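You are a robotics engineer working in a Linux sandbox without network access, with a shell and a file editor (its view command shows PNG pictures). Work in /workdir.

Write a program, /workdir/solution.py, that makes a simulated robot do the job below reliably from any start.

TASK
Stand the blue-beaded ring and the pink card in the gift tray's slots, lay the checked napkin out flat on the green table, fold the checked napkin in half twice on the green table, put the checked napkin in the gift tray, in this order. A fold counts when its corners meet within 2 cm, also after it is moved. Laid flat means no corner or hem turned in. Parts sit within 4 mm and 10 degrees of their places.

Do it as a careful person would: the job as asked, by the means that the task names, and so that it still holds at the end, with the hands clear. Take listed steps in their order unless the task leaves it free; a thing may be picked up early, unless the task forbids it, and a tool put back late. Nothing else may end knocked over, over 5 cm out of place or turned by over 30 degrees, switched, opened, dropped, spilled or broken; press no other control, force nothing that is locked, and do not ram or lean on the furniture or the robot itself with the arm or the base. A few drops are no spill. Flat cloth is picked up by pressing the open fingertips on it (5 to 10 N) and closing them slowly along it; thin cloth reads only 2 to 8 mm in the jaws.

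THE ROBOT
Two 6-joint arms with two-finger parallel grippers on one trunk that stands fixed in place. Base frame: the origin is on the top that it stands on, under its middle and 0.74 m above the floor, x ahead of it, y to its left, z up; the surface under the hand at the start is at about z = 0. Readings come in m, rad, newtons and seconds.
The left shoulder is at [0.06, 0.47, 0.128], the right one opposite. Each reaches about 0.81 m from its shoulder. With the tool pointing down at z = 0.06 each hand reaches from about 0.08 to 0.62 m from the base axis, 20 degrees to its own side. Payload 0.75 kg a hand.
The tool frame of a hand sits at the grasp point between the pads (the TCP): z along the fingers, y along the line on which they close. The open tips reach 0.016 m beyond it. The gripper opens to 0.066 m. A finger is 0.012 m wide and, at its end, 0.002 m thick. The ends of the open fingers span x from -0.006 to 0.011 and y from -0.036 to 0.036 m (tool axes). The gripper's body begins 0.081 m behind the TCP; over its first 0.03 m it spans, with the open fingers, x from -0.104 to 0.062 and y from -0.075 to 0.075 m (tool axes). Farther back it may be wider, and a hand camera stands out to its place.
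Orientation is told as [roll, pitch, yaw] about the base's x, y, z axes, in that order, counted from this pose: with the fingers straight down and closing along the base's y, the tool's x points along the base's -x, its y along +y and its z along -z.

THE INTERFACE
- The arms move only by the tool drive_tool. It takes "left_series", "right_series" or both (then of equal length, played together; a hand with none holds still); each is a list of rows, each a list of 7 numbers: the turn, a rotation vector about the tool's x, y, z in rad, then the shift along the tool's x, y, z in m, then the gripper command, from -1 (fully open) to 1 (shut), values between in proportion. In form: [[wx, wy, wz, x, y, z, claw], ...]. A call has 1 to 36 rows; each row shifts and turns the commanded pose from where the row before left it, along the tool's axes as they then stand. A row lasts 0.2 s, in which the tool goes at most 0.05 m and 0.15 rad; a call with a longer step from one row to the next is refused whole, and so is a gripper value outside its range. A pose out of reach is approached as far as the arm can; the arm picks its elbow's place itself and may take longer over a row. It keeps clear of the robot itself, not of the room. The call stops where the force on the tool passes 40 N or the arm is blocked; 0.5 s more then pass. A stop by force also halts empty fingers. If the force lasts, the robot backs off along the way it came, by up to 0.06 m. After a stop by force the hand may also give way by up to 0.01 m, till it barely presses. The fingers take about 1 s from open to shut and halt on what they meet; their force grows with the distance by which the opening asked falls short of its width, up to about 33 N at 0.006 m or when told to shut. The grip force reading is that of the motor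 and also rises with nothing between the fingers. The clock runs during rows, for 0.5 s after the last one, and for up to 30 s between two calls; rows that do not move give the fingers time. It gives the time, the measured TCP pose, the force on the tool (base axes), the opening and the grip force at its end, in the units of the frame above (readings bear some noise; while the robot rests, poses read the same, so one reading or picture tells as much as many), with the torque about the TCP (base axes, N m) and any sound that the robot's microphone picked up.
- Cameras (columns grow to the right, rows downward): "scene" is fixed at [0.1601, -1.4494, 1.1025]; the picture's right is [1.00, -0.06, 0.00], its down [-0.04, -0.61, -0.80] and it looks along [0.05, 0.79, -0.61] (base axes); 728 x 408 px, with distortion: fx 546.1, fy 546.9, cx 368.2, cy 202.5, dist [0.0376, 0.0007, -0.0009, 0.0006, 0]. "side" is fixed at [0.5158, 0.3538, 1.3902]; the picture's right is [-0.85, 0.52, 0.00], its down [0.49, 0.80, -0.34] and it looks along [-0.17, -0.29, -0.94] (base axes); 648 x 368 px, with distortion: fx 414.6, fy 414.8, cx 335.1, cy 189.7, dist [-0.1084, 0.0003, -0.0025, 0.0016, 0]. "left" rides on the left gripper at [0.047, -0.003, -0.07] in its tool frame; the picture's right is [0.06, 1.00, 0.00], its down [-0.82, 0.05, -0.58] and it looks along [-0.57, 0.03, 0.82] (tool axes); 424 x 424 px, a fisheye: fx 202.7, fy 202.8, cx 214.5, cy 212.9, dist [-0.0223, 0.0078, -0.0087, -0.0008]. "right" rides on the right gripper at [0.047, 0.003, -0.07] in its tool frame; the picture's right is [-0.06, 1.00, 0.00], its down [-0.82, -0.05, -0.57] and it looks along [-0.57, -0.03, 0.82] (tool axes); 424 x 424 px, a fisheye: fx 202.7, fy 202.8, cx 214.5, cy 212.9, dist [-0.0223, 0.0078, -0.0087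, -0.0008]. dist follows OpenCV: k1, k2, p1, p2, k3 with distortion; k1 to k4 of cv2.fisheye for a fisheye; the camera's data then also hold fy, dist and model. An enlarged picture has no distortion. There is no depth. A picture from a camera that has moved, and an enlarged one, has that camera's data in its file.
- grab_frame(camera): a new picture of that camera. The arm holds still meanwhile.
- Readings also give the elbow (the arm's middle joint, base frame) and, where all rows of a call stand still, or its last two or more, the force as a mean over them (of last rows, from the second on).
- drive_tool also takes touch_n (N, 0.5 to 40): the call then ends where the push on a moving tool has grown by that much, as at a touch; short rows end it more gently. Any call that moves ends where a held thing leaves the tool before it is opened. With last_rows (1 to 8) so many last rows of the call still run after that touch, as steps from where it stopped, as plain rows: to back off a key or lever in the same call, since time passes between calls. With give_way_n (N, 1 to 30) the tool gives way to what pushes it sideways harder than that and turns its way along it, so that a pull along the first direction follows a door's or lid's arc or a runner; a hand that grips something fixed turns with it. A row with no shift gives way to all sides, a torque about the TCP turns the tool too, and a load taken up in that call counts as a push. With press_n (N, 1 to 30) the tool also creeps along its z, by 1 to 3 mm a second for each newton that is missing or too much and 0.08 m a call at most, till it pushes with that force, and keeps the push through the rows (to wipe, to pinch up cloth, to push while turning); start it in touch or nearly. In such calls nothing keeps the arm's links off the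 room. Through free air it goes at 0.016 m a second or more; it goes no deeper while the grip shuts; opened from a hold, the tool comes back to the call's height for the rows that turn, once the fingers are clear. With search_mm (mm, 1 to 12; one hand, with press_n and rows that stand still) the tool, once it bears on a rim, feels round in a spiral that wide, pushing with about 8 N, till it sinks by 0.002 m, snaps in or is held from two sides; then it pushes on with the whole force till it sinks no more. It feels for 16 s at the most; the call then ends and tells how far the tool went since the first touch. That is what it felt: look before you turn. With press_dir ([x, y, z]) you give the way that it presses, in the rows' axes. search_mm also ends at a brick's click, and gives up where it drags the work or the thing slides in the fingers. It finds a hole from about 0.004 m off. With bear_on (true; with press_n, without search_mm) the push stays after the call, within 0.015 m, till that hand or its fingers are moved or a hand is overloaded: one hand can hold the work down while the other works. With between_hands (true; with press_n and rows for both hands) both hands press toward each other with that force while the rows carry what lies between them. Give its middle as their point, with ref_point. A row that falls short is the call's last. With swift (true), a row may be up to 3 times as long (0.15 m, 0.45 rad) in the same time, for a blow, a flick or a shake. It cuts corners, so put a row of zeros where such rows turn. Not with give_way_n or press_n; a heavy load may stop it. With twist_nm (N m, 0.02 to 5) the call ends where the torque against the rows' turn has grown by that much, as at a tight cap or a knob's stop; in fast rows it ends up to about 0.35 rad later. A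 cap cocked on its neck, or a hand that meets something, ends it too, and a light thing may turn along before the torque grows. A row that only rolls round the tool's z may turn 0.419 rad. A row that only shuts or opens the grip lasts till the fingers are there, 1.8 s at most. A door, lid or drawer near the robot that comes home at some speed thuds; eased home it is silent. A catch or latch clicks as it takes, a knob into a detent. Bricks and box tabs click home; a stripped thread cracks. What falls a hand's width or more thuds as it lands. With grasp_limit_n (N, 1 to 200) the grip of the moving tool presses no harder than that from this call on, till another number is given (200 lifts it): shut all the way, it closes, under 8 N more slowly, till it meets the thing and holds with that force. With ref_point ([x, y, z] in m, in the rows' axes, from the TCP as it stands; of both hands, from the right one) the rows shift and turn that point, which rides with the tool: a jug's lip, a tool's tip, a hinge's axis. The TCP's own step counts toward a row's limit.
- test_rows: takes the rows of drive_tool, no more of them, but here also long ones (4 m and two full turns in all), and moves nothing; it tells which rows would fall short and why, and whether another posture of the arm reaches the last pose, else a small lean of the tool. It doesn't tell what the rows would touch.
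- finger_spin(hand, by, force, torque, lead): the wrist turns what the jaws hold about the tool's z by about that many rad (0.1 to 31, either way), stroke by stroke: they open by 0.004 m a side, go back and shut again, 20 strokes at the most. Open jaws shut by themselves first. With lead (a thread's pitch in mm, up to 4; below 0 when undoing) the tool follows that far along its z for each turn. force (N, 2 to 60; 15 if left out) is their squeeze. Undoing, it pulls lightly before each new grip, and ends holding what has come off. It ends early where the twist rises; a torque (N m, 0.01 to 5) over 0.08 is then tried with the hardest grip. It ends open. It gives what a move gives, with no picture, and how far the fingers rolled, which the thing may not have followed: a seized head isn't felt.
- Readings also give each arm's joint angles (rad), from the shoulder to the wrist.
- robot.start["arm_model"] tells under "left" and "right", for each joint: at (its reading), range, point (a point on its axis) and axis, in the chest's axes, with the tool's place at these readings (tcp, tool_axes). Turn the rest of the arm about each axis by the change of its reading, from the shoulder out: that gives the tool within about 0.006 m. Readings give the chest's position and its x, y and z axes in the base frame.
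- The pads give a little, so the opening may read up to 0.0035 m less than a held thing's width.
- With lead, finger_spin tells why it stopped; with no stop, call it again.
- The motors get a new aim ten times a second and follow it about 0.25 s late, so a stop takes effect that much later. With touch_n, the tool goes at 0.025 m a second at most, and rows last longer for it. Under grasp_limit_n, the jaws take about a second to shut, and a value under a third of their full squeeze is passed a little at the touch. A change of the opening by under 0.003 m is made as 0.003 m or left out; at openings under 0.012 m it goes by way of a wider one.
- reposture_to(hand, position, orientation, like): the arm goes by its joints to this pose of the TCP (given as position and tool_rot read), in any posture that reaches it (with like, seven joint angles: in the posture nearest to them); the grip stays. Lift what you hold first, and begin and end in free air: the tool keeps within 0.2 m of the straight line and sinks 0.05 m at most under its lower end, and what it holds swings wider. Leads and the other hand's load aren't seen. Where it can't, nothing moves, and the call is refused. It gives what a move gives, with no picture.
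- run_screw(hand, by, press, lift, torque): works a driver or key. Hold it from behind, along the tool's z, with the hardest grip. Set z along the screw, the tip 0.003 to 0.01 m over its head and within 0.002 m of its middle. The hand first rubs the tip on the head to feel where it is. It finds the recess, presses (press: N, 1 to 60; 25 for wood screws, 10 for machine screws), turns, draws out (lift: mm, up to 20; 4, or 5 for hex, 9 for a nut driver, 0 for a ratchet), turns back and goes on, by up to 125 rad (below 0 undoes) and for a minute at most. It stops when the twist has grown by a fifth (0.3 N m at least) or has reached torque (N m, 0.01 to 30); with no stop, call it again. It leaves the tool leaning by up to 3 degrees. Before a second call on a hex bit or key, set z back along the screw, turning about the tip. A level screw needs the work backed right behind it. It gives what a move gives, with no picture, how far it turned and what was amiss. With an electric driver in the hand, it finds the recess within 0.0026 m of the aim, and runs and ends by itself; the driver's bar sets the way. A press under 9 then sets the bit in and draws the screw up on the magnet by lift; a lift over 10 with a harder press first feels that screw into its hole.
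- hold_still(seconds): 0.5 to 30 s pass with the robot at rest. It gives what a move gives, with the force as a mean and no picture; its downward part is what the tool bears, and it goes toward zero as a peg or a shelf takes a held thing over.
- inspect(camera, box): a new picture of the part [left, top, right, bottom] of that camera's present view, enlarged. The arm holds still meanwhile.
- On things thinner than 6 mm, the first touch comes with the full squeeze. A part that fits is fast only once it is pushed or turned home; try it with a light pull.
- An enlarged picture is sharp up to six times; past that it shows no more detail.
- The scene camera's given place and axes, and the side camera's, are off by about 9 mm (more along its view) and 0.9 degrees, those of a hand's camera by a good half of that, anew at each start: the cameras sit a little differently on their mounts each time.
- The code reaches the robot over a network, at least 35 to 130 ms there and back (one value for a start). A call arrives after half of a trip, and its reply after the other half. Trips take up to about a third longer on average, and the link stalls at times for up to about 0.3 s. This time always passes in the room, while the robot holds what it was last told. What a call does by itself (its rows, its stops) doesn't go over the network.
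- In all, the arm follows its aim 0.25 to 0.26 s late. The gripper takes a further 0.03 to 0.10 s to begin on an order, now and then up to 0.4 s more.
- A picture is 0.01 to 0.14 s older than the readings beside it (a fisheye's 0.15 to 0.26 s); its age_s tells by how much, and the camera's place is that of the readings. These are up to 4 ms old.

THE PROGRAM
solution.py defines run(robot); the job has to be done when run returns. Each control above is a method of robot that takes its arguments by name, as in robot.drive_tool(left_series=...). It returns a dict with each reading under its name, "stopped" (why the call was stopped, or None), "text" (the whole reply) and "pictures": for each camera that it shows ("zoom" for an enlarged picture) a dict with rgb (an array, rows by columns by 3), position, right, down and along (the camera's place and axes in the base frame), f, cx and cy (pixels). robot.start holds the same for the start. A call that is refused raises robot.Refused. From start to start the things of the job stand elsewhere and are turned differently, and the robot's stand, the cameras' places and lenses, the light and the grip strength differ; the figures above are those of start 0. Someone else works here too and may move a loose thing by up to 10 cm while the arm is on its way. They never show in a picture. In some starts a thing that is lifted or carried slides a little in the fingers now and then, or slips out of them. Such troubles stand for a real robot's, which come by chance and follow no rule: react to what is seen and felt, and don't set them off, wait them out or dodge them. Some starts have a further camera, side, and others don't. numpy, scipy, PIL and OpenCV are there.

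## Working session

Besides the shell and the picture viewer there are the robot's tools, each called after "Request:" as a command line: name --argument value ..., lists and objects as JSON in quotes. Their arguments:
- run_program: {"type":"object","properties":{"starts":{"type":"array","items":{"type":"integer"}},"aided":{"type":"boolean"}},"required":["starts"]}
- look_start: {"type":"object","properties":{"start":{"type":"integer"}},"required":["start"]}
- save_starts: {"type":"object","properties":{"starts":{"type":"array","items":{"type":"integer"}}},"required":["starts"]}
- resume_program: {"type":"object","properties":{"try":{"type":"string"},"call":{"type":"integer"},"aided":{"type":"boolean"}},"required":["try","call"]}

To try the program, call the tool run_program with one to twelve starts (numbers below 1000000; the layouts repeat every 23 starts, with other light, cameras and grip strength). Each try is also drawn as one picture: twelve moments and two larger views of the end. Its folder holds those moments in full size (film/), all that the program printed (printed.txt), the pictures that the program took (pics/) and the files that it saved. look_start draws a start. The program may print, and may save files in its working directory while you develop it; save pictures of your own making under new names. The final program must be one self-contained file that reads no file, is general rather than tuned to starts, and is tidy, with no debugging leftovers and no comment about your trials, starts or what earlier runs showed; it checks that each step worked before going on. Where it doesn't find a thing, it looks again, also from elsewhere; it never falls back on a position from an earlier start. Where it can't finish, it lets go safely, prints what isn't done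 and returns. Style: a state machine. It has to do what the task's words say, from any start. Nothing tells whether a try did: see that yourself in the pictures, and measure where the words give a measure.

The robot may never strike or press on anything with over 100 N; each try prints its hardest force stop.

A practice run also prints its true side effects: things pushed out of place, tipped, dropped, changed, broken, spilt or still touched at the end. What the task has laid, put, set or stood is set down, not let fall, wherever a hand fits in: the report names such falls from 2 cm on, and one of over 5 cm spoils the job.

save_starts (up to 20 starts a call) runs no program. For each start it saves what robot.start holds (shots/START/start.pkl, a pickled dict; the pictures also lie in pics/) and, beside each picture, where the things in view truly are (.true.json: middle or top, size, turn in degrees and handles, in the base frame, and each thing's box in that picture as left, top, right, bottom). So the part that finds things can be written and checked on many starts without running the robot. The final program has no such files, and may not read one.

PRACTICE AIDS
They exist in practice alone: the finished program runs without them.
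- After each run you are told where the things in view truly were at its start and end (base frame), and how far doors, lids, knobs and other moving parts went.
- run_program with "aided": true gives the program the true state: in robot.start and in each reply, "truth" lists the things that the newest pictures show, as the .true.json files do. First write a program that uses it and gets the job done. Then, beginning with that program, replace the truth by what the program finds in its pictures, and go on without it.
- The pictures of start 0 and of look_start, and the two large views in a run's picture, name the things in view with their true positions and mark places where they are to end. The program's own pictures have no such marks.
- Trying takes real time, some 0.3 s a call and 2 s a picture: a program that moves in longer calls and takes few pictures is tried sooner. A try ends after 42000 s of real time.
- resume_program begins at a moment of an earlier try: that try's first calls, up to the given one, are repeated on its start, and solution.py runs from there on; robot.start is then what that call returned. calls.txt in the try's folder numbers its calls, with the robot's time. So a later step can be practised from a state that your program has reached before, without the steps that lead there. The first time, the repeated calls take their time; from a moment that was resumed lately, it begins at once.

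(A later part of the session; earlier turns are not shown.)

```bash
cd /workdir; cat src/f_map.py; cat dev/exp.py dev/job.py dev/lab.py dev/aided.py dev/harness.py dev/sum.py dev/build.py; cat solution.py
```

```text
from f_things import *

# ---------------------------------------------------------------------------- the napkin, seen from above

SIDE = 0.34                 # of the napkin
BITE = 0.046                # the jaws' opening for a pinch

Corner = namedtuple("Corner", "index p outward angle true")
Grip = namedtuple("Grip", "p across")       # where to pinch, and the bearing along which the jaws close
Hem = namedtuple("Hem", "merit grips")


def checks(image, mask):
    """For each cell a number whose angle is four times that of the checks, and whose size is up to one."""
    def blur(values, width, order=0):
        return ndimage.gaussian_filter(values.astype(np.float32), width, order)

    image = (image - blur(image * mask, 5) / np.maximum(blur(mask, 5), 1e-3)) * mask
    saddle = blur(image, 2, (0, 2)) - blur(image, 2, (2, 0)) + 2j * blur(image, 2, (1, 1))
    return mask * saddle ** 2 / np.maximum(blur(np.abs(saddle) ** 2, 4), 1e-4)


def fit_line(points):
    """A point on the line through these points, and its direction from the first toward the last."""
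    direction = np.linalg.svd(points - points.mean(0), full_matrices=False)[2][0]
    return points.mean(0), direction * np.sign(direction @ (points[-1] - points[0]))


def crossing(first, second):
    (a, u), (b, v) = first, second
    return a + u * np.cross(b - a, v)[2] / np.cross(u, v)[2]


class TopView:
    """The napkin as several pictures show it, laid onto a grid at the height of a level."""

    CELL = 0.002

    def __init__(self, pictures, room, level=0.002, centre=(0.37, 0.02), size=(0.8, 1.25)):
        self.origin = at_height(np.asarray(centre[:2]) - np.asarray(size) / 2, level)
        points = self.points(np.moveaxis(np.indices((np.array(size) / self.CELL).astype(int))[::-1], 0, -1))
        total, cloth, weave = (np.zeros(points.shape[:2], kind) for kind in (float, float, complex))
        bed = box_distance(room.boxes["bed"], points) < 0.005
        self.rgb = np.zeros(points.shape)  # dev
        for picture in pictures:
            view = picture.view()
            pixels = view.project(points)
            blue, red = sample(picture.blue, pixels), sample(picture.red, pixels)
            free = in_sight(picture, points) & (sample(picture.light, pixels) > 0.25)
            weight = np.minimum(ndimage.distance_transform_edt(free) / 10, 1) ** 2
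            weight *= (view.p[2] / norm(points - view.p)) ** 4 / norm(points - view.p) ** 2
            share = np.clip((red + 0.5 * blue) / 0.195, 0, 1) * (blue > red)
            share[bed] = ndimage.binary_closing(blue - red > 0.25, np.ones((9, 9)))[bed]
            total += weight
            cloth += weight * share
            weave += weight * checks(blue - red, ndimage.binary_erosion(free & (share > 0.5)))
            self.rgb += weight[..., None] * np.stack([sample(picture.rgb[..., k], pixels) for k in range(3)], -1)  # dev
        seen = total > 0.02
        total = np.maximum(total, 1e-9)
        self.rgb /= total[..., None]  # dev
        self.share, self.weave = cloth / total, weave / total
        self.bare = ndimage.binary_dilation(seen & (self.share < 0.5), iterations=3) * 1.0
        cloth = ndimage.binary_opening(seen & (room.distance(points, ["bed"]) > 0) & (self.share >= 0.5))
        found = blobs(ndimage.binary_fill_holes(cloth), 500)
        if not found:
            raise Unseen("the napkin is not in view")
        self.mask = max(found, key=lambda blob: np.abs(self.weave[blob]).sum())
        self.depth = (ndimage.distance_transform_edt(self.mask) - 0.5) * self.CELL
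        self.cloth = self.points(pixels_of(self.mask))
        self.area, self.middle = len(self.cloth) * self.CELL ** 2, self.cloth.mean(0)
        self.outline = self.trace()

    def points(self, cells):
        return self.origin + self.CELL * np.concatenate([cells[..., ::-1], 0 * cells[..., :1]], -1)

    def cells(self, points):
        return (np.asarray(points) - self.origin)[..., 1::-1] / self.CELL

    def trace(self):
        """Points round the napkin, a cell apart and counter-clockwise."""
        fine = cv2.resize(ndimage.gaussian_filter(self.mask.astype(np.float32), 0.7), None, fx=3, fy=3) > 0.5
        contour = max(cv2.findContours(fine.astype(np.uint8), cv2.RETR_EXTERNAL, cv2.CHAIN_APPROX_NONE)[0], key=len)
        points = ndimage.gaussian_filter1d(self.points((contour[:, 0] - 1) / 3), 2, axis=0, mode="wrap")
        along = np.r_[0, np.cumsum(norm(np.diff(points, axis=0)))]
        return np.array([np.interp(np.arange(0, along[-1], self.CELL), along, c) for c in points.T]).T

    def at(self, index):
        return self.outline[np.asarray(index) % len(self.outline)]

    def grain(self, point, radius=0.018):
        """Bearing of the checks round a point, up to quarter turns, and how plain it is."""
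        weave = self.weave[self.mask][norm(self.cloth - point) < radius]
        return -np.angle(weave.sum()) / 4, abs(weave.sum()) / max(np.abs(weave).sum(), 1e-9)

    def corners(self, span=13):
        """The outline's convex corners; true ones are square, with both sides along the checks."""
        index = np.arange(len(self.outline))
        back, on = (unit(self.at(index + k * span) - self.at(index + k * 2)) for k in (-1, 1))
        turn = np.arctan2(np.cross(-back, on)[:, 2], (-back * on).sum(1))
        corners = []
        for i in np.flatnonzero((turn > 0.5) & (turn == ndimage.maximum_filter1d(turn, span, mode="wrap"))):
            sides = [fit_line(self.at(i + k * np.arange(3, span + 1))) for k in (-1, 1)]
            p, inward = crossing(*sides), unit(sides[0][1] + sides[1][1])
            p = p if norm(p - self.at(i)) < 0.008 else self.at(i)
            angle = np.arccos(np.clip(sides[0][1] @ sides[1][1], -1, 1))
            grain, plain = self.grain(p + 0.025 * inward)
            askew = abs(wrap(bearing(inward) + np.pi / 4 - grain, np.pi / 2))
            square = np.exp(-((angle - 1.52) / 0.35) ** 2 - (askew / 0.3) ** 2) * min(1, 0.4 + plain)
            pointed = 0.6 * np.clip((1.3 - angle) / 0.3, 0, 1)
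            if sample(self.bare, self.cells(self.at(i + np.arange(-span, span + 1)))).min() > 0.5:
                corners.append(Corner(i, p, -inward, angle, max(square, pointed)))
        return corners

    def has_room(self, grip):
        """Whether both open fingertips would stand on the cloth."""
        tips = [grip.p + a * BITE / 2 * heading(grip.across) + b * 0.006 * heading(grip.across + np.pi / 2)
                for a in (1, -1) for b in (1, -1)]
        return sample(self.depth, self.cells(tips)).min() > 0.003

    def grip_across(self, indices):
        """The first grip across the outline, at one of these places, that has room."""
        for i in indices:
            inward = np.cross(Z, fit_line(self.at(i + np.arange(-4, 13) * np.sign(indices[-1] - indices[0])))[1])
            inward *= np.sign(indices[-1] - indices[0])
            grip = Grip(self.at(i) + (BITE / 2 + 0.008) * inward, bearing(inward))
            if self.has_room(grip):
                return grip
        return None

    def straight_run(self, corner, sense, corners):
        """The places of the outline from a corner on, for as long as it runs about straight."""
        run = corner.index + sense * np.arange(int(1.06 * SIDE / self.CELL))
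        for end in range(20, len(run)):
            points = self.at(run[:end]) - corner.p
            if np.abs(np.cross(unit(points[-1]), points)[:, 2]).max() > 0.008 + 0.04 * norm(points[-1]):
                break
        last = [(k, other) for other in corners for k in range(max(20, end - 20), min(end + 5, len(run)))
                if (run[k] - other.index) % len(self.outline) == 0]
        return (run[:last[0][0] + 1], last[0][1].true) if last else (run[:end - 8], 0.0)

    def hems(self):
        """Straight stretches of the outline to spread the napkin by, the likeliest whole hems first."""
        corners, hems = self.corners(), []
        for corner, sense in itertools.product(corners, (1, -1)):
            run, true = self.straight_run(corner, sense, corners)
            grips = [self.grip_across(ends[4:len(run) // 2]) for ends in (run, run[::-1])]
            if None in grips or norm(grips[0].p - grips[1].p) < 0.1:
                continue
            a, b = self.at(run[[0, -1]])
            inward = sense * np.cross(Z, unit(b - a))
            grains = [self.grain(p + 0.014 * inward, 0.015)[0] for p in self.at(run[6:-6:8])]
            along = np.mean(np.abs(wrap(np.array(grains) - bearing(b - a), np.pi / 2)) < 0.3)
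            short = sum(max(abs((grip.p - end) @ unit(b - a)) - 0.016, 0) for grip, end in zip(grips, (a, b)))
            hems.append(Hem(norm(b - a) / SIDE * (0.4 + along) + 0.5 * (corner.true + true) - 6 * short, grips))
        return sorted(hems, key=lambda hem: -hem.merit)

    def quad(self):
        """The four corners of straight sides fitted to the outline, and how far it strays from them."""
        corners = np.c_[cv2.boxPoints(cv2.minAreaRect(self.outline[:, :2].astype(np.float32))), [self.origin[2]] * 4]
        for _ in range(3):
            along = unit(np.roll(corners, -1, 0) - corners)
            off = np.abs(np.cross(along, self.outline[:, None] - corners)[..., 2])
            inner = norm(self.outline[:, None] - corners).min(1) > 0.012
            points = [self.outline[inner & (off.argmin(1) == k)] for k in range(4)]
            if min(map(len, points)) < 10:
                return corners, 1.0
            sides = [fit_line(side) for side in points]
            corners = np.array([crossing(sides[k - 1], sides[k]) for k in range(4)])
        return corners, max(off.min(1).max(), 0.7 * norm(self.outline[:, None] - corners).min(0).max())

    def across(self, facing):
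        """The middles of the side that about faces a way, and of the side opposite."""
        corners = self.quad()[0]
        middles = (corners + np.roll(corners, -1, 0)) / 2
        k = np.argmax(unit(middles - corners.mean(0)) @ facing)
        return middles[k], middles[k - 2]
"""dev: capped runs with the truth deciding what is flat or folded"""
from job import *
import g_cloth, f_map
def true_folds(d):
    t=d.truth['checked napkin']; C=np.array(t['own_corners']); D=np.sort(norm(C[:,None]-C),1)
    if D.max()<0.0205: return 2
    if D[:,1].max()<0.02 and D[:,2].min()>0.3: return 1
    if D[:,1].min()>0.329 and t['lies_open']>=0.96: return 0
    return None
def sides(d):
    t=d.truth['checked napkin']; C=np.array(t['own_corners']); c=C.mean(0); o=np.argsort(np.arctan2(*(C-c)[:,1::-1].T))
    return ' '.join('%d:%s'%(i,(C[i]*1e3).round().astype(int)) for i in o)
def gated(d,job,cap,gate=True,films=True):
    own=g_cloth.folds_of; log0=HOOK[0]
    def log(tag,*a):
        if tag=='napkin':
            log0(tag,a[0],(own(a[0]),true_folds(d)))
            if d.truth['checked napkin']['lies_open']>0.8: print('     ',sides(d))
            return
        if tag=='centre': print(f' {d.n} centre',*[np.round(x,4) if not isinstance(x,Arm) else '' for x in a]); return
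        if tag=='taut':
            log0(tag,*a)
            if films: film(d,'taut',('scene',),[0.42,0,0.2],0.27); print('     hang',sides(d),'back',a[2].back)
            return
        if tag=='laid':
            if films: film(d,'laid',('scene',),[0.38,0,0.03],0.24); print(f' {d.n} laid',ntr(d)[1],sides(d))
            return
        log0(tag,*a)
    HOOK[0]=log
    if gate: i_job.folds_of=lambda top: true_folds(d)
    i_job.STATES['inspect_napkin']=State(job.visits['inspect_napkin']+cap,'inspect_napkin')
    i_job.STATES['flatten']=State(job.visits['flatten']+cap-1,'inspect_napkin')
def batch(variants,cap):
    def go(robot):
        v=variants[startno()]; V.update(v); d=begin(robot); print('variant',v)
        job=Job(d); d.body=job.body; hook(d,job); gated(d,job,cap)
        finish=job.finish; job.finish=lambda:None; job.__dict__.pop('finish'); Job.finish,fin=(lambda s:None),Job.finish
        job.run()
        if job.visits['inspect_napkin']==0:
            print('RIGID FAILED',job.done); job.recover(Trouble('x'),False); job.room.boxes.pop('napkin',None); job.run('inspect_napkin')
        fin(job); report(d)
    return guarded(go)
"""dev wrapper: the job with logging against the truth"""
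from aided import *
import i_job
from i_job import *
NAMES={'cornered ring':'blue-beaded ring','ring':'blue-beaded ring','fallen ring':'blue-beaded ring','card':'pink card','stand':'card stand','block':'ring block','full stand':'card stand'}
def tr(d,n):
    t=d.truth.get(NAMES[n]); return '%s %s y%.0f t%.0f'%(n,(np.array(t['centre'])*1e3).round().astype(int),t['yaw'],t['tilt']) if t else ''
def ntr(d):
    t=d.truth.get('checked napkin')
    if not t or 'own_corners' not in t: return None,''
    C=np.array(t['own_corners']); D=norm(C[:,None]-C)*1e3
    s='open %.2f top %.0f'%(t['lies_open'],t['top_z']*1e3)
    if D.max()<60: s+=' worst %.0f '%D.max()+' '.join(str((c*1e3).round().astype(int)) for c in C[np.argsort(-C[:,2])])
    elif np.sort(D,1)[:,1].max()<50: s+=' pairs %.0f %.0f '%(np.sort(D,1)[:,1].min(),np.sort(D,1)[:,1].max())+' '.join(str((c*1e3).round().astype(int)) for c in C[np.lexsort((-C[:,2],C[:,1]>C[:,1].mean()))])
    return C,s
def hook(d,job,verbose=1):
    b=job.body; cur=['ring']; store=[]; os.makedirs('v',exist_ok=True); last={}
    def dump(name,obj):
        b.robot=None; pickle.dump(obj,open(name,'wb')); b.robot=d
    def peek():
        if d.truth: d.inspect(camera='right',box=[150,150,270,270])
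    import g_cloth
    if not hasattr(g_cloth,'ov0'): g_cloth.ov0=g_cloth.overview
    def ov(body,c):
        last['pics']=g_cloth.ov0(body,c); return last['pics']
    g_cloth.overview=ov
    def log(tag,*a):
        if tag=='state':
            print(f'{d.n} t{d.t:.0f} == {a[0]}')
            if a[0]!='inspect_napkin': dump(f'c{d.n:03d}.pkl',(d.n,d.start,d.truth,job,a[0]))
        elif tag=='trouble':
            import traceback; print('   at','<'.join(f'{f.name}:{f.lineno}' for f in traceback.extract_tb(a[0].__traceback__)[:0:-1]))
        elif tag=='fit':
            p,name,f,q,f0=a; cv2.imwrite(f'v/{d.n:03d}_{name.replace(" ","")}_{p.arm.name}.png',fitpic(p)[...,::-1])
            if name in NAMES: cur[0]=name
            dump(f'v/{d.n:03d}_fit.pkl',(b,name,p.arm.name,p.data,p.q,p.width,f0,f,dict(d.truth)))
            print(f' {d.n} fit {p.arm.name[0]} {name} {told(f,f0)} q{q:.2f}', '|',tr(d,cur[0]))
        elif tag=='gripped': print(f' {d.n} gripped {a[0].gap} lean {np.degrees(np.arccos(min(1,-a[0].pose.R[2,2]))):.0f}')
        elif tag in('at','down'): print(f' {d.n} {tag}',told(a[1]))
        elif tag=='slot': peek(); print(f' {d.n} {a[1]}',told(a[2]),a[0].force.round(),'|',tr(d,cur[0]))
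        elif tag=='any ring': print(f' {d.n} any ring',told(a[0]),round(a[1],2),'|',tr(d,'ring'))
        elif tag=='napkin':
            tv=a[0]; C,s=ntr(d); q,dev=tv.quad(); last['tv']=tv; last['C']=C; last['f']=f'v/{d.n:03d}_top.png'
            print(f' {d.n} NAP area {tv.area:.4f} dev {dev*1e3:.0f} sides',(norm(np.roll(q,-1,0)-q)*1e3).round().astype(int),'folds',a[1],'|',s)
< truncated lines 263-281 >
...,*[tr(d,n) for n in('ring','card','stand','block')],ntr(d)[1])
def whole(robot):
    d=begin(robot); job=Job(d); d.body=job.body; hook(d,job); job.run(); report(d)
def go_on(robot,path,state=None):
    d=begin(robot); d.n,d.start,T,job,st=pickle.load(open(path,'rb')); d.truth={**T,**d.truth}; d.body=job.body; job.body.robot=d
    hook(d,job); return d,job,state or st
"""dev: single cloth experiments from resumed moments"""
from exp import *
def old(robot,path):
    d,b,q=resume(robot,path)
    for a in b.arms: a.cargo=None; a.berth=0.008
    b.room.shoulders=[a.shoulder for a in b.arms]; b.room.frames={}; b.room.homes={}
    b.room.boxes['bed']=b.room.boxes.pop('gift tray')
    return d,b,q
def corners(d,cam='scene'):
    r=d.inspect(camera=cam,box=[200,60,520,340]) if cam=='scene' else d.inspect(camera=cam,box=[150,150,270,270])
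    return np.array(d.truth['checked napkin']['own_corners'])
def mm(p): return str((np.asarray(p)*1e3).round().astype(int))
def lens(d,pairs):
    C=corners(d); return ' '.join('%.0f(z%.0f)'%(1e3*norm((C[i]-C[j])[:2]),1e3*max(C[i,2],C[j,2])) for i,j in pairs)
def down(b,poses,bite,force):
    b.travel({a:a.solve(hovering(a,poses[a],0.05)) if a in poses else a.parked for a in b.arms},widths=dict.fromkeys(poses,bite))
    b.move({a:shifted(p,0.01*Z) for a,p in poses.items()},step=0.025,rest=1,skip=['bed'])
    b.move(poses,step=0.008,rest=1,free=False,skip=['bed']); b.bear_down(list(poses),force)
def rise(b,arms,by,step=0.004):
    for a in arms: a.push=np.zeros(3)
    b.move({a:shifted(a.aim,by*Z) for a in arms},step=step,free=False,skip=['bed'])
def two_layers(d,b,arm,x,y,across,bite,force,pairs,pace=0.006,shut=0.0,restore=True):
    pose=pinch_choices(b,arm,Grip(np.array([x,y,0]),across),[0])[0].pose
    s='x%.3f y%.3f bite %.3f F %d shut %.4f: '%(x,y,bite,force,shut)+lens(d,pairs)
    down(b,{arm:pose},bite,force); s+=' at '+mm(arm.pose.p)+' f%.0f'%arm.force[2]
    b.grip({arm:shut},pace=pace); s+=' | shut %.4f '%arm.gap+lens(d,pairs)
    rise(b,[arm],0.018); s+=' | %.4f'%arm.gap; rise(b,[arm],0.045,0.02); s+=' up %.4f '%arm.gap+lens(d,pairs)
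    print(s)
    if restore:
        b.move({arm:shifted(pose,0.002*Z)},step=0.015,rest=1,free=False); b.bear_down([arm],5); b.grip({arm:OPEN},pace=0.01); rise(b,[arm],0.04,0.02)
def shot(d,tag,pic): keep(d,tag,pic)
def runno():
    import re; return int(re.search(r'runs/(\d+)_',os.getcwd()).group(1))
def close_look(d,b,arm,c,out,tag,r=0.05):
    eye=b.ranked(arm,[Pose(at_height(c+0.0*out,0.05),attitude(y,l)) for y in np.arange(-3,3,0.4) for l in(0,0.3,0.6)])[0]
    b.travel(b.alone(arm,eye.q),widths={arm:OPEN}); keep(d,tag,b.zoom(arm,c-0.02*out,r))
def slide(b,arm,by,step=0.008): b.move({arm:shifted(arm.aim,by)},step=step,free=False,skip=['bed'])
_old=old
def old(robot,path):
    d,b,q=_old(robot,path)
    if type(robot).__name__=='Fake': robot.body=b; sys.stdout=sys.__stdout__
    return d,b,q
def runno():
    import re; return int(os.environ.get('RUN') or re.search(r'runs/(\d+)_',os.getcwd()).group(1))
def lean_of(pose): return np.arctan2(pose.R[:,2]@heading(yaw_of(pose.R)),-pose.R[2,2])
def shove(b,grips,goal,turn,force=4):
    mid=np.mean([g.p for g in grips.values()],0); best=[]
    for _,ch in compatible(b,{a:pinch_choices(b,a,g,[0])[:10] for a,g in grips.items()})[:12]:
        ends={a:level_choices(b,a,at_height(goal+rot(turn*Z)@(grips[a].p-mid),TOUCH),[yaw_of(c.pose.R)+turn],[0.0]) for a,c in ch.items()}
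        for _,e in compatible(b,ends)[:2]:
            paths={a:[Pose(at_height(mid+t*(goal-mid)+rot(t*turn*Z)@(grips[a].p-mid),TOUCH),attitude(yaw_of(c.pose.R)+t*turn,lean_of(c.pose)*(1-t)+t*lean_of(e[a].pose))) for t in np.linspace(0,1,7)[1:]] for a,c in ch.items()}
            try: b.plan(paths,{a:c.q for a,c in ch.items()})
            except NoWay: continue
            down(b,{a:c.pose for a,c in ch.items()},0.048,force)
            dz={a:a.aim.p[2]-TOUCH for a in ch}
            b.follow({a:[shifted(p,dz[a]*Z) for p in P] for a,P in paths.items()},step=0.012,free=False); return
    raise NoWay('shove')
def old_job(robot,path,folds,facing):
    d,b,q=old(robot,path); job=Job.__new__(Job); job.__dict__.update(body=b,room=b.room,left=b.left,right=b.right,visits=Counter(),done=3,unsure=set(),napkin=BENCH,top=None,folds=folds,facing=facing,used=[])
    job.note_tray(np.array([0.33,-0.33,0.0])); hook(d,job)
    if type(robot).__name__=='Fake': fake_tops(job)
    return d,b,job
class FakeTop(TopView):
    def __init__(s,c,yaw,size): s.c=rectangle(c,yaw,size,0.002); s.middle=s.c.mean(0); s.outline=s.c; s.area=np.prod(size)
    def quad(s): return s.c,0.002
def fake_tops(job):
    HOOK[0]=lambda tag,*a: print(tag,*[x for x in a if isinstance(x,(str,Exception))]) if tag in('state','trouble') else None
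    def see(b,near):
        if job.visits['stow_napkin']: return FakeTop(job.room.boxes['bed'].centre,0,(0.17,0.17))
        return FakeTop(near,bearing(job.facing),(0.17 if job.folds else 0.34,0.34 if job.folds<2 else 0.17))
    i_job.see_napkin=see; i_job.find_tray=lambda b,t:t
from harness import *
from e_body import *
def room_from_truth(b,d):
    for k in ('blue-beaded ring','pink card','ring block','card stand','gift tray'):
        t=d.truth.get(k)
        if t: b.room.boxes[k]=Box(np.array(t['centre']),np.radians(t['yaw']),t['size'][:2],t['foot_top_z'][1])
def boot(robot):
    d=begin(robot); b=d.body=Body(d)
    fake=type(robot).__name__=='Fake'
    if fake: robot.body=b; sys.stdout=sys.__stdout__
    for a in b.arms: b.synchronise(a)
    pics=survey(b)
    if fake:
        t=d.truth['green table_top']['top']; table=np.array([0,0.745,t[1]+0.62,0.08,0.62-t[1]]); tray=np.r_[d.truth['gift tray']['centre'][:2],0]; m=0
    else:
        tray=guess_tray(pics); table,tray,m=calibrate(b.arms,pics,tray)
    for a in b.arms: b.greens[a]=np.median([p.green for p in pics if p.arm is a],0)
    b.room.table=table; room_from_truth(b,d)
    print(table,tray,m)
    return d,b,pics,tray
def nap(d,tag=''):
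    t=d.truth['checked napkin']; print(tag,'t',d.t,'call',d.n,'real',round(time.time()-d.t0),t.get('own_corners'),t.get('lies_open'),t.get('top_z'))
    return np.array(t['own_corners']),np.array(t['centre'])
from g_cloth import *
def draw(tv,truth=None,marks=(),crop=0.27):
    im=np.clip(tv.rgb*[140,160,125],0,255).astype(np.uint8)[...,::-1]; im=cv2.resize(im,None,fx=2,fy=2)
    u=lambda p: tuple(int(round(v)) for v in tv.cells(p)*2+0.5)
    if tv.area:
        o=tv.outline
        for p in o[::2]: cv2.circle(im,u(p),0,(0,255,255),-1)
        for c in tv.corners():
            col=(0,0,255) if c.true>0.45 else (0,0,0); cv2.line(im,u(c.p),u(c.p+0.02*c.outward),col,2)
            cv2.putText(im,str(int(np.degrees(c.angle))),u(c.p+0.025*c.outward),0,0.4,col,1)
        for k,h in enumerate(tv.hems()[:3]):
            col=[(0,128,255),(0,200,0),(200,200,0)][k]
            for g in h.grips: cv2.line(im,u(g.p-BITE/2*heading(g.across)),u(g.p+BITE/2*heading(g.across)),col,2 if k==0 else 1)
            cv2.putText(im,'%.2f'%h.merit,u((h.grips[0].p+h.grips[1].p)/2),0,0.55,(0,0,0),2); cv2.line(im,u(h.grips[0].p),u(h.grips[1].p),col,1)
        mid=u((o.min(0)+o.max(0))/2)
    else: mid=(im.shape[1]//2,im.shape[0]//2)
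    for i,p in enumerate([] if truth is None else truth): cv2.circle(im,u(p),5,(255,0,255),1); cv2.putText(im,str(i),u(p),0,0.45,(255,0,255),1)
    for p in marks: cv2.drawMarker(im,u(p),(0,140,255),0,12,2)
    h=int(crop*1000); return cv2.getRectSubPix(im,(2*h,2*h),mid)[::-1,::-1].copy() if 0 else cv2.getRectSubPix(im,(2*h,2*h),mid)

def logged(d,b,tag,pics,marks=(),**k):
    tv=TopView(pics,b.room,**k); C,c=nap(d,tag) if 'own_corners' in d.truth['checked napkin'] else (None,None)
    os.makedirs('v',exist_ok=True); cv2.imwrite(f'v/{d.n:03d}_{tag}_top.png',draw(tv,C,marks))
    b.robot=None; pickle.dump((b,[(p.arm.name,p.data,p.q,p.width) for p in pics],C),open(f'v/{d.n:03d}_{tag}.pkl','wb')); b.robot=d
    return tv
def load_view(f):
    b,P,C=pickle.load(open(f,'rb')); pics=[]
    for name,data,q,w in P:
        a=getattr(b,name); a.q=q; a.gap=w; pics.append(Picture(a,data,b.greens[a]))
    return b,pics,C
def guarded(go):
    def run(robot):
        try: go(robot)
        except Exception:
            import traceback; e=sys.exc_info(); print('FAIL',repr(e[1])[:200],'<'.join(f'{f.name}:{f.lineno}' for f in traceback.extract_tb(e[2])[:0:-1]))
    return run
def startno():
    import re; m=re.search(r'start(\d+)',os.getcwd()); return int(m.group(1)) if m else 0

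def shots(d,b,tray):
    """close pictures of ring, card and slots"""
    L,R=b.arms; out=[]
    ring,card=(d.truth[k] for k in('blue-beaded ring','pink card'))
    navy=at_height(tray,0.035)+0.1225*heading(tray[2])+0.0575*heading(tray[2]+np.pi/2); pink=navy-0.115*heading(tray[2]+np.pi/2)
    for t,turn,slot,ryaw in((ring,0,navy,0),(ring,np.pi/2,navy,1.5),(card,np.pi/2,pink,0),(card,0,pink,1.5)):
        p=at_height(t['centre'],0.125); yaw=np.radians(t['yaw'])+turn
        cl=b.ranked(L,[L.upright(p,yaw+h) for h in(0,np.pi)]); cr=b.ranked(R,[R.upright(slot+0.06*Z,ryaw)])
        if not cl: continue
        b.travel({L:cl[0].q,R:cr[0].q})
        for a,q,r in((L,np.array(t['centre']),0.07),(R,slot,0.065)):
            z=b.zoom(a,q,r); out.append((a.name,t['name'],z.data,z.q,z.width)); keep(d,'shot',z)
    b.robot=None; pickle.dump((b,out,d.truth,tray),open('shots.pkl','wb')); b.robot=d

def fitpic(p,frame=None,size=300):
    im=p.data['rgb'].copy(); e,m=refine.last
    for u,k in zip(e.pixels,m): cv2.circle(im,tuple(np.round(u).astype(int).tolist()),2,(0,255,0) if abs(k)<0.0007 else (255,0,0),-1)
    return im
def told(f,g=None):
    if g is not None: f=compose(inverse(g),f)
    return '%s %s'%((f.p*1e3).round(1),np.degrees(rotvec(f.R)).round(1))
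import sys,os,time,pickle,glob
sys.path.insert(0,'/workdir/src')
import numpy as np
np.set_printoptions(precision=4,suppress=True,linewidth=200)
class Dev:
    """logs calls; keeps the newest truth"""
    def __init__(s,robot,base=0):
        s._r=robot; s.start=robot.start; s.Refused=robot.Refused; s.n=base; s.truth={}; s.body=None; s.moves=[]; s.t=robot.start.get('t',0); s.t0=time.time()
        s._truth(robot.start)
    def _truth(s,r):
        for t in r.get('truth') or []: s.truth[t['name']+('_top' if 'top' in t else '')]=t
    def __getattr__(s,name):
        f=getattr(s._r,name)
        def call(**k):
            r=f(**k); s.n+=1; s._truth(r); s.t=r.get('t',s.t)
            if 'text' in r and name not in('grab_frame','inspect'):
                std=('t','position','tool_rot','force','moment','grip_width','gripper_force','joint angles','elbow','chest position','chest axes','mean force','stops so far','hardest press of base, trunk or arm so far')
                ex=[l for l in r['text'].split('\n') if l and l.split(':')[0].replace('left_','').replace('right_','') not in std and 'joints allow' not in l]
                if ex: print('   !!',s.n,ex)
            return r
        return call
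    def save(s,name,obj):
        b=s.body; b.robot=None
        pickle.dump((s.n,s.start,s.truth,b,obj),open(name+'.pkl','wb')); b.robot=s
        print('CHECKPOINT',name,'call',s.n,'t',s.t,'real',round(time.time()-s.t0))
def begin(robot):
    sys.stdout=open('out.txt','w',buffering=1)
    return Dev(robot)
def resume(robot,path):
    d=begin(robot); d.n,d.start,T,d.body,obj=pickle.load(open(path,'rb')); d.truth={**T,**d.truth}; d.body.robot=d
    return d,d.body,obj
def film(d,tag,cams=('side','scene'),at=None,half=0.25):
    import cv2
    from cam import Cam
    for c in cams:
        if c not in d.start['pictures']: continue
        C=Cam(d.start['pictures'][c]); at=np.array([0.35,0.05,0.1] if at is None else at); u=C.proj(at); h=C.f[0]*half/np.linalg.norm(at-C.p); H,W=C.rgb.shape[:2]
        box=[int(max(0,u[0]-h*1.2)),int(max(0,u[1]-h)),int(min(W,u[0]+h*1.2)),int(min(H,u[1]+h))]
        im=d.inspect(camera=c,box=box)['pictures']['zoom']['rgb']
        os.makedirs('v',exist_ok=True); cv2.imwrite(f'v/{d.n:03d}_{tag}_{c}.png',im[...,::-1])
def keep(d,tag,pic):
    import cv2
    os.makedirs('v',exist_ok=True); cv2.imwrite(f'v/{d.n:03d}_{tag}_{pic.arm.name}.png',pic.data['rgb'][...,::-1])
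import sys,re,glob
for f in sorted(glob.glob('/workdir/runs/%s_start*/out.txt'%sys.argv[1]),key=lambda f:int(re.search(r'start(\d+)',f).group(1))):
    s=re.search(r'start(\d+)',f).group(1)
    if sys.argv[2:] and s not in sys.argv[2:]: continue
    out=[]; last=None; rep=0
    for l in open(f):
        l=l.strip(); m=None
        if l.startswith('variant'): out.append(l[8:])
        elif m:=re.match(r'(\d+) NAP area (\S+) dev (\d+) sides \[(.*?)\] folds (.*?) \| open (\S+) top (\d+)(?: (pairs \d+ \d+|worst \d+))?',l):
            o=float(m[6]); sd=sorted(map(int,m[4].split()))
            out.append('\n   %s:%d%%'%(m[1],o*100)+(' d%s s%d-%d t%s'%(m[3],sd[0],sd[-1],m[7]) if o>0.85 or m[8] else '')+(' '+m[8] if m[8] else '')+('' if m[5] in('(None, None)','None') else ' F'+m[5].replace(' ','')))
        elif m:=re.match(r'\d+ hem (\S+)',l): out.append('H'+m[1])
        elif re.match(r'\d+ trail',l): out.append('T')
        elif m:=re.match(r'\d+ span 0\.(\d+) -> 0\.(\d+)',l): out.append(m[1]+'>'+m[2])
        elif re.match(r'[a-z_ ]+: ',l) or l.startswith(('FAIL','RIGID','Not done','All done')):
            l=l.replace('; the commanded pose is now the measured one','')[:70]
            if l!=last: out.append('['+l+']')
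            last=l
    print('##',s,' '.join(out).replace(' \n   ',' | '))
"""concatenate src into a single file"""
import re,sys
order='a_head b_arm c_picture d_calib e_body f_things f_map g_cloth h_parts i_job'.split()
out=[]
for name in order:
    lines=open(f'/workdir/src/{name}.py').read().split('\n'); skip=None; kept=[]
    for l in lines:
        ind=len(l)-len(l.lstrip())
        if skip is not None:
            if l.strip()=='' or ind>skip: continue
            skip=None
        if re.match(r'from [a-z]_\w+ import \*',l) or l.strip().startswith('LOG('): continue
        if l.rstrip().endswith('# dev'):
            if l.strip().startswith('def '): skip=ind
            continue
        kept.append(l.rstrip())
    out.append('\n'.join(kept).strip('\n'))
text='\n\n\n'.join(out)+'\n'
text=re.sub(r'\n{4,}','\n\n\n',text)
assert 'LOG' not in text and '# dev' not in text
compile(text,'solution.py','exec')
open(sys.argv[1] if len(sys.argv)>1 else '/workdir/solution.py','w').write(text)
print(len(text.split('\n')),'lines')
import sys; sys.path.insert(0,'/workdir/dev')
from lab import *
@guarded
def run(robot):
    d,b,job=old_job(robot,'/workdir/runs/012_start6/fold0.pkl',1,X)
    if type(robot).__name__!='Fake': gated(d,job,6,gate=False)
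    i_job.folds_of=lambda top: job.folds
    i_job.STATES['flatten']=State(0,'inspect_napkin'); Job.finish=lambda s:None
    for s in('second_fold','stow_napkin'): i_job.STATES[s]=State(1,None)
    job.run('inspect_napkin'); report(d)
```

```bash
cd /workdir; sed -n 44,68p dev/job.py; cat src/f_things.py
```

```text
            print(f' {d.n} NAP area {tv.area:.4f} dev {dev*1e3:.0f} sides',(norm(np.roll(q,-1,0)-q)*1e3).round().astype(int),'folds',a[1],'|',s)
            cv2.imwrite(last['f'],draw(tv,C)); dump(f'v/{d.n:03d}_top.pkl',(b,[(p.arm.name,p.data,p.q,p.width) for p in last['pics']],C))
        elif tag in('hem','trail'):
            pts=[g.p for g in a[0].grips] if tag=='hem' else [p.p for p in a[0].values()]
            print(f' {d.n} {tag}',round(a[0].merit,2) if tag=='hem' else [x.name for x in a[0]],*[(p[:2]*1e3).round().astype(int) for p in pts])
            cv2.imwrite(last['f'],draw(last['tv'],last['C'],pts))
        elif tag=='press': last['press']=[((x.pose.p-P.p)*1e3).round(1).tolist() for x,P in a[0].items()]
        elif tag=='shut': last['shut']=[x.gap for x in a[0]]
        elif tag=='lifted': print(f' {d.n} pinch',last['press'],last.get('shut'),[x.gap for x in a[0]])
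        elif tag in('cloth','slid'):
            if d.truth and (job.folds>0 or tag=='slid'):
                if tag=='cloth' and a[0] in('ridge',): keep(d,a[0],b.zoom(b.left,at_height(b.right.pose.p+0.05*Y,0.01),0.045))
                else: film(d,a[0] if a else tag,('scene',),at_height(np.mean([x.pose.p for x in b.arms if x.pose.p[2]<0.15],0),0.02),0.16)
                C=ntr(d)[0]; print(f' {d.n}',tag,*a,*['%s %.4f'%((x.pose.p*1e3).round().astype(int),x.gap) for x in b.arms if x.pose.p[2]<0.15],'|',*[(c*1e3).round().astype(int) for c in C])
        elif tag=='taut': print(f' {d.n} span {a[0]:.3f} -> {a[1]:.3f}',[x.gap for x in b.arms])
        elif tag=='laid':
            if job.folds>0: peek(); print(f' {d.n} laid',ntr(d)[1])
        elif tag in('calibrated','tray'): print(' ',tag,*a)
    HOOK[0]=log
def report(d): print('END',int(d.t),'calls',d.n,*[tr(d,n) for n in('ring','card','stand','block')],ntr(d)[1])
def whole(robot):
    d=begin(robot); job=Job(d); d.body=job.body; hook(d,job); job.run(); report(d)
def go_on(robot,path,state=None):
    d=begin(robot); d.n,d.start,T,job,st=pickle.load(open(path,'rb')); d.truth={**T,**d.truth}; d.body=job.body; job.body.robot=d
    hook(d,job); return d,job,state or st
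from e_body import *

# ---------------------------------------------------------------------------- finding the rigid things

RING = Box(np.zeros(3), 0.0, (0.088, 0.058), 0.076)
BLOCK = Box(np.zeros(3), 0.0, (0.099, 0.037), 0.030)        # the wooden one that belongs to the ring
STAND = Box(np.zeros(3), 0.0, (0.099, 0.031), 0.026)
MEDALLION = np.array([0.0251, 0.0269, 0.0641])              # half axes and height of its white face
KNOB = np.array([0.035, 0.0, 0.0694])                        # middle of a gold ball, beside the medallion
KNOB_RADIUS = 0.0066
CARD_SIZE = (0.078, 0.060)
CARD_FOOT, CARD_TOP = 0.008, 0.068                          # heights of its edges in the stand
STANDING = (0.01, 0.01, 0.002, 1e-4, 1e-4, 0.1)             # spread of shift and turn: of a thing on the table,
LOOSE = (0.005, 0.005, 0.005, 0.05, 0.08, 0.1)              # and of one that may be tilted
CELL = 0.002                                                # of maps that show the table from above


def in_sight(picture, points):
    """Which points lie in a picture and are hidden neither by its hand's fingers nor by its body."""
    hand, camera = picture.arm.pose_at(picture.q), picture.view_from_tool().p
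    rays = unit((points - hand.p) @ hand.R - camera)
    free = picture.shows(picture.view().project(points)) & (rays[..., 2] > 0.35)
    for mirror in (np.array([1, 1, 1]), np.array([1, -1, 1])):
        front, outer, back, inner = ((np.array(p) + Y * picture.width / 2) * mirror - camera for p in (
            [0.005, 0.001, 0.001], [0.018, 0.02, -0.041], [-0.005, 0.0, 0.0], [-0.02, 0.003, -0.046]))
        sides = unit([np.cross(outer, front), np.cross(front, back), np.cross(back, inner)]) * mirror[1]
        free &= (rays @ sides.T).max(-1) > 0.025
    return free


def sight_weight(picture, points):
    """How well a picture shows each point of a level grid."""
    view = picture.view()
    free = in_sight(picture, points) & (sample(picture.light, view.project(points)) > 0.25)
    distance = norm(points - view.p)
    return np.minimum(ndimage.distance_transform_edt(free) / 10, 1) ** 2 * (view.p[2] / distance) ** 4 / distance ** 2


def grid(centre, size, level):
    cells = np.moveaxis(np.indices((*(np.array(size) / CELL).astype(int), 1)), 0, -1)[:, :, 0]
    return at_height(np.asarray(centre[:2]) - np.asarray(size) / 2, level) + CELL * cells


def is_wood(picture):
    return (picture.red > 0.22) & (picture.red < 0.5) & (picture.blue < 0.0) & (picture.blue > -0.42)


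def is_card(picture):
    return (picture.red > 0.26) & (picture.blue > 0.03) & (picture.light > 0.2)


def is_gold(picture):
    return (picture.red > 0.2) & (picture.blue < -0.5) & (picture.light > 0.2)


def is_blue(picture):
    return (picture.red < 0.1) & (picture.blue > 0.45) & (picture.light > 0.3)


def is_white(picture):
    return (np.abs(picture.red - 0.2) < 0.12) & (np.abs(picture.blue - 0.19) < 0.14) & (picture.light > 0.3)


def is_glaze(picture):
    return (picture.red < 0.2) & (picture.blue > 0.4) & (picture.light > 0.06)


# The ring's beads: x, y, z and radius, and the colour of each.
BEADS = np.array([[sign * x, 0, z, radius] for sign in (1, -1) for x, z, radius in (
    (0.035, 0.0694, 0.0066), (0.035, 0.0507, 0.0092), (0.035, 0.0342, 0.0083), (0.035, 0.0154, 0.0041),
    (0.0345, 0.008, 0.0041), (0.028, 0.004, 0.0041), (0.02, 0.004, 0.0041), (0.012, 0.004, 0.0041),
    (0.004, 0.004, 0.0041))])
BEAD_COLOURS = ([is_gold, is_white, is_glaze] + [is_white] * 6) * 2
RIM = np.array([[0.0265 * np.cos(a), 0.0283 * np.sin(a), 0.0625] for a in np.arange(16) * np.pi / 8])


def fallen_ring_near(pictures, near):
    """The frame of the ring that lies near a point, and the share of its colours that are seen in place."""
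    rng = np.random.default_rng(0)
    points = np.r_[BEADS[:, :3], RIM[::2]] - 0.045 * Z
    colours = BEAD_COLOURS + [is_gold] * 8
    weights = np.r_[BEADS[:, 3] ** 2, [1.5e-5] * 8]
    turns = Rotation.from_euler("yxz", rng.uniform([-0.3, 0.6, 0], [0.3, 1.8, 2 * np.pi], (20000, 3)))
    places = at_height(near, 0.03) + rng.uniform(-1, 1, (20000, 3)) * [0.04, 0.04, 0.015]
    for spread in (0.008, 0.006, 0.004, 0.003, 0.002, 0.001):
        there = places[:, None] + points @ turns.as_matrix().transpose(0, 2, 1)
        score = 0
        for picture in pictures:
            view = picture.view()
            pixels = view.project(there)
            blur = 0.7 * view.focal[0] * max(spread, 0.002) / norm(near - view.p)
            for test in (is_gold, is_white, is_glaze):
                these = [colour is test for colour in colours]
                image = cv2.GaussianBlur(test(picture).astype(np.float32), (0, 0), blur)
                score = score + sample(image, pixels[:, these]) @ weights[these] / weights.sum() / len(pictures)
        order = np.argsort(-score)
        R = turns[order[0]].as_matrix()
        best = Pose(places[order[0]] - 0.045 * R[:, 2], R), score[order[0]]
        kept = np.repeat(order[:50], 60)
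        places = places[kept] + rng.normal(0, 0.6 * spread, (3000, 3))
        turns = Rotation.from_rotvec(rng.normal(0, 18 * spread, (3000, 3))) * turns[kept]
    return best


def spot_fallen_ring(pictures, room):
    """The fallen ring's frame, from where the newest pictures show gold; or None."""
    places = []
    for picture in pictures[-2:]:
        for blob in blobs(ndimage.binary_dilation(is_gold(picture), iterations=6), 200):
            place = picture.view().on_level(pixels_of(blob).mean(0), 0.04)
            if room.on_table(place) > 0.02 and all(norm(place - other) > 0.03 for other in places):
                places.append(place)
    for place in places[:4]:
        showing = sorted((picture for picture in pictures if in_sight(picture, place)),
                         key=lambda picture: norm(picture.view().p - place))[:3]
        if len(showing) > 1:
            frame, score = fallen_ring_near(showing, place)
            LOG('any ring', frame, score)
            if score > 0.35:
                return frame
    return None


def bead_edges(picture, camera):
    """Like ring_edges, the beads' silhouettes where no other part of the ring is before or behind them."""
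    parts = np.r_[BEADS, np.c_[RIM * [0.72, 0.72, 1], [0.009] * 16], [[x, 0, 0.061, 0.008] for x in (0.035, -0.035)]]
    pale = ndimage.gaussian_filter(picture.red + 0.5 * picture.blue, 1.0)
    tints = {is_white: pale / 0.17, is_glaze: picture.blue / 0.45, is_gold: picture.blue / -0.8}
    edges = []
    for k, (bead, colour) in enumerate(zip(BEADS, BEAD_COLOURS)):
        across = unit(np.cross(bead[:3] - camera, X))
        ball = round_outline(bead[:3], bead[3] * unit(np.cross(across, bead[:3] - camera)), bead[3] * across, 16)
        others = np.delete(parts, k, 0)
        apart = norm(np.cross(unit(ball.points - camera)[:, None], others[:, :3] - camera)) - others[:, 3]
        tint = np.clip(tints[colour], 0, 1)
        edges.append((Outline(*(part[apart.min(1) > 0.001] for part in ball)), -0.5 * tint, tint > 0.5, tint < 0.5))
    return edges


class Search:
    """Looks for shapes of known colours in a square of the table, as several pictures show it from above."""

    YAWS = np.arange(0, np.pi, np.pi / 36)

    def __init__(self, pictures, room, centre, side):
        self.pictures, self.points = pictures, grid(centre, (side, side), 0.0)
        self.free = room.on_table(self.points) > 0.015

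    def share(self, test, level):
        """For each cell at a level, the share of the views in which it passes a colour test."""
        points = self.points + level * Z
        weights = [sight_weight(picture, points) for picture in self.pictures]
        passed = [sample(test(picture) * 1.0, picture.view().project(points)) for picture in self.pictures]
        return (np.sum(np.multiply(weights, passed), 0) / (np.sum(weights, 0) + 0.1)).astype(np.float32)

    def mean(self, share, size, offset=0.0):
        """For each yaw and cell, the mean of a share in a rectangle so far along the yaw."""
        local = grid((0, 0), (61.01 * CELL,) * 2, 0.0) + [CELL / 2, CELL / 2, 0]
        kernels = [(np.abs((local @ rot(yaw * Z))[..., :2] - [offset, 0]) <= np.array(size) / 2).all(-1) for yaw in self.YAWS]
        return np.array([cv2.filter2D(share, -1, kernel / kernel.sum()) for kernel in kernels])

    def best(self, score, shape, least):
        k, i, j = np.unravel_index(np.argmax(score * self.free), score.shape)
        return shape._replace(centre=self.points[i, j], yaw=self.YAWS[k]) if score[k, i, j] > least else None

    def ring(self):
        gold, blue = self.share(is_gold, KNOB[2]), self.share(is_blue, MEDALLION[2])
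        knobs = np.minimum(*(self.mean(gold, (0.009, 0.009), sign * KNOB[0]) for sign in (1, -1)))
        return self.best(np.minimum(knobs, 1.5 * self.mean(blue, (0.026, 0.04))), RING, 0.35)

    def wooden(self, shape, test=is_wood):
        wood = self.share(test, shape.top - 0.004)
        return 2 * self.mean(wood, shape.size) - 1.2 * self.mean(wood, np.add(shape.size, 0.016))

    def stand(self):
        """The stand with the card in it."""
        card = self.mean(self.share(is_card, CARD_TOP - 0.015), (0.07, 0.004))
        wood = self.wooden(STAND, lambda picture: is_wood(picture) | is_card(picture))
        return self.best(np.minimum(wood, 3 * card) + 0.3 * card, STAND, 0.7)

    def empty(self, shape, others):
        """A wooden block that is none of the others."""
        score = self.wooden(shape)
        for other in others:
            score[:, box_distance(other, self.points) < 0.018] = 0
        return self.best(score, shape, 0.5)


def frame_of(box):
    return Pose(box.centre, rot(box.yaw * Z))


def placed(outline, frame):
    return Outline(frame.p + outline.points @ frame.R.T, outline.along @ frame.R.T, outline.outward @ frame.R.T)


def round_outline(centre, first, second, count, arc=2 * np.pi):
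    """An arc of an ellipse with these half axes, with its middle at the first."""
    angle = (np.arange(count)[:, None] + 0.5) / count * arc - arc / 2
    outward = np.cos(angle) * first + np.sin(angle) * second
    return Outline(centre + outward, unit(np.cos(angle) * second - np.sin(angle) * first), unit(outward))


def ring_edges(picture, camera):
    """Outlines in the ring's own frame, each with an image that rises across it and tests of both sides."""
    gold = is_gold(picture)
    face = round_outline(MEDALLION[2] * Z, MEDALLION[0] * X, MEDALLION[1] * Y, 60)
    edges = [(face, np.clip(-picture.blue, -0.15, 0.3), (np.abs(picture.blue - 0.1) < 0.2) & (picture.red > 0.08), None)]
    for knob in (KNOB, KNOB * [-1, 1, 1]):
        across = unit(np.cross(knob - camera, X))
        ball = round_outline(knob, KNOB_RADIUS * unit(np.cross(across, knob - camera)), KNOB_RADIUS * across, 28)
        edges.append((ball, np.maximum(picture.blue, -0.8), gold, ~gold))
    return edges


def box_edges(box, image, inside, outside, feet):
    """Like ring_edges, the silhouette of a box; without feet, only its upper edges."""
    def edges(picture, camera):
        corners, outlines = rectangle((0, 0), 0.0, box.size, box.top), []
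        for k in range(4):
            outward = heading((k - 1) * np.pi / 2)
            drop = box.top * Z * ((camera - corners[k]) @ outward > 0.002)
            if feet or not drop.any():
                line = straight_outline(corners[k] - drop, corners[(k + 1) % 4] - drop, outward, 24 - 6 * (k % 2), 0.04)
                outlines.append(Outline(*(part[np.abs(line.points[:, 1]) > 0.006] for part in line)))
        return [(joined(outlines), image(picture), inside(picture), outside(picture))]
    return edges


def wood_edges(box):
    return box_edges(box, lambda picture: -picture.red, is_wood, lambda picture: picture.red < 0.1, True)


def card_edges(picture, camera):
    """Like ring_edges, the card's sides and top; its frame lies in the middle of its lower edge."""
    half, top = CARD_SIZE[0] / 2 * X, CARD_SIZE[1] * Z
    outline = joined([straight_outline(top - half, top + half, Z, 24, 0.04)]
                     + [straight_outline(top + side * half, 0.4 * top + side * half, side * X, 10) for side in (1, -1)])
    card = is_card(picture) & ~is_pink(picture)
    return [(outline, -cv2.GaussianBlur(card.astype(np.float32), (0, 0), 1.5), card, ~card)]


def unhidden(picture, points, balls):
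    """Which points a picture shows past the hand and past some balls, told in the hand's frame."""
    hand, camera = picture.arm.pose_at(picture.q), picture.view_from_tool().p
    local = (points - hand.p) @ hand.R
    between = (local[:, 2] < -0.008) & (np.abs(local[:, 1]) < picture.width / 2 + 0.004)
    past = norm(np.cross(unit(local - camera)[:, None], balls[:, :3] - camera)) > balls[:, 3]
    return (between | in_sight(picture, points)) & past.all(1)


def refine(picture, frame, edges_of, spread=STANDING, balls=Arm.NO_BALLS):
    """Fit a thing's frame to its edges in a picture, given the spread of its shift and turn.

    Returns the frame and the share of the edges in sight that agree with it."""
    view, spread = picture.view(), np.array(spread)
    pixel = norm(frame.p - view.p) / view.focal[0]

    def moved(x):
        return compose(frame, Pose(x[:3], rot(x[3:])))

    def misses(x):
        p, R = moved(x)
        return edge_misses(view, p + points @ R.T, edges) * pixel

    x = np.zeros(6)
    for reach in (0.009, 0.006, 0.003, 0.0015):
        parts, count = [], 0
        for outline, image, inside, outside in edges_of(picture, compose(inverse(moved(x)), Pose(view.p, view.R)).p):
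            found = find_edges(view, placed(outline, moved(x)), image, round(reach / pixel))
            clear = unhidden(picture, placed(outline, moved(x)).points, balls)
            count += clear.sum()
            clear &= (found.step > 0.08) & picture.shows(found.pixels)
            for test, sign in ((inside, -1), (outside, 1)):
                if test is not None:
                    clear &= sample(test * 1.0, found.pixels + sign * 5 * found.normals) > 0.5
            parts.append([part[clear] for part in (outline.points, *found)])
        points, *edges = map(np.concatenate, zip(*parts))
        edges = Edges(*edges)
        x = least_squares(lambda x: np.r_[tempered(misses(x), reach / 5) / 0.0004, x / spread], x, x_scale=spread).x
    refine.last = edges, misses(x)  # dev
    return moved(x), (np.abs(misses(x)) < 0.0007).sum() / max(count, 15)


# In the tray's frame: its parts, and its slotted blocks, each with its x toward the other.
TRAY_PARTS = {"bed": Box(-0.025 * X, 0.0, (0.24, 0.24), 0.005),
              "slots": Box(0.1225 * X, 0.0, (0.055, 0.25), 0.031),
              "near rim": Box(-0.1475 * X, 0.0, (0.005, 0.25), 0.031),
              "left rim": Box(0.1225 * Y, 0.0, (0.3, 0.005), 0.031),
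              "right rim": Box(-0.1225 * Y, 0.0, (0.3, 0.005), 0.031)}
SLOTTED = {"ring": Box(0.1223 * X + 0.06 * Y, -np.pi / 2, (0.099, 0.037), 0.0305),
           "card": Box(0.1223 * X - 0.06 * Y, np.pi / 2, (0.099, 0.031), 0.0305)}


def slot_edges(name):
    def tint(picture):
        red, green, blue = np.moveaxis(picture.rgb, -1, 0)
        return 3 * (blue - red) if name == "ring" else red - 1.2 * green

    return box_edges(SLOTTED[name], lambda picture: -tint(picture), is_navy if name == "ring" else is_pink,
                     lambda picture: picture.light > 0, False)


def in_tray(tray, box):
    """A box that is told in the tray's frame, in the base frame."""
    return box._replace(centre=at_height(tray, 0) + rot(tray[2] * Z) @ box.centre, yaw=box.yaw + tray[2])
```

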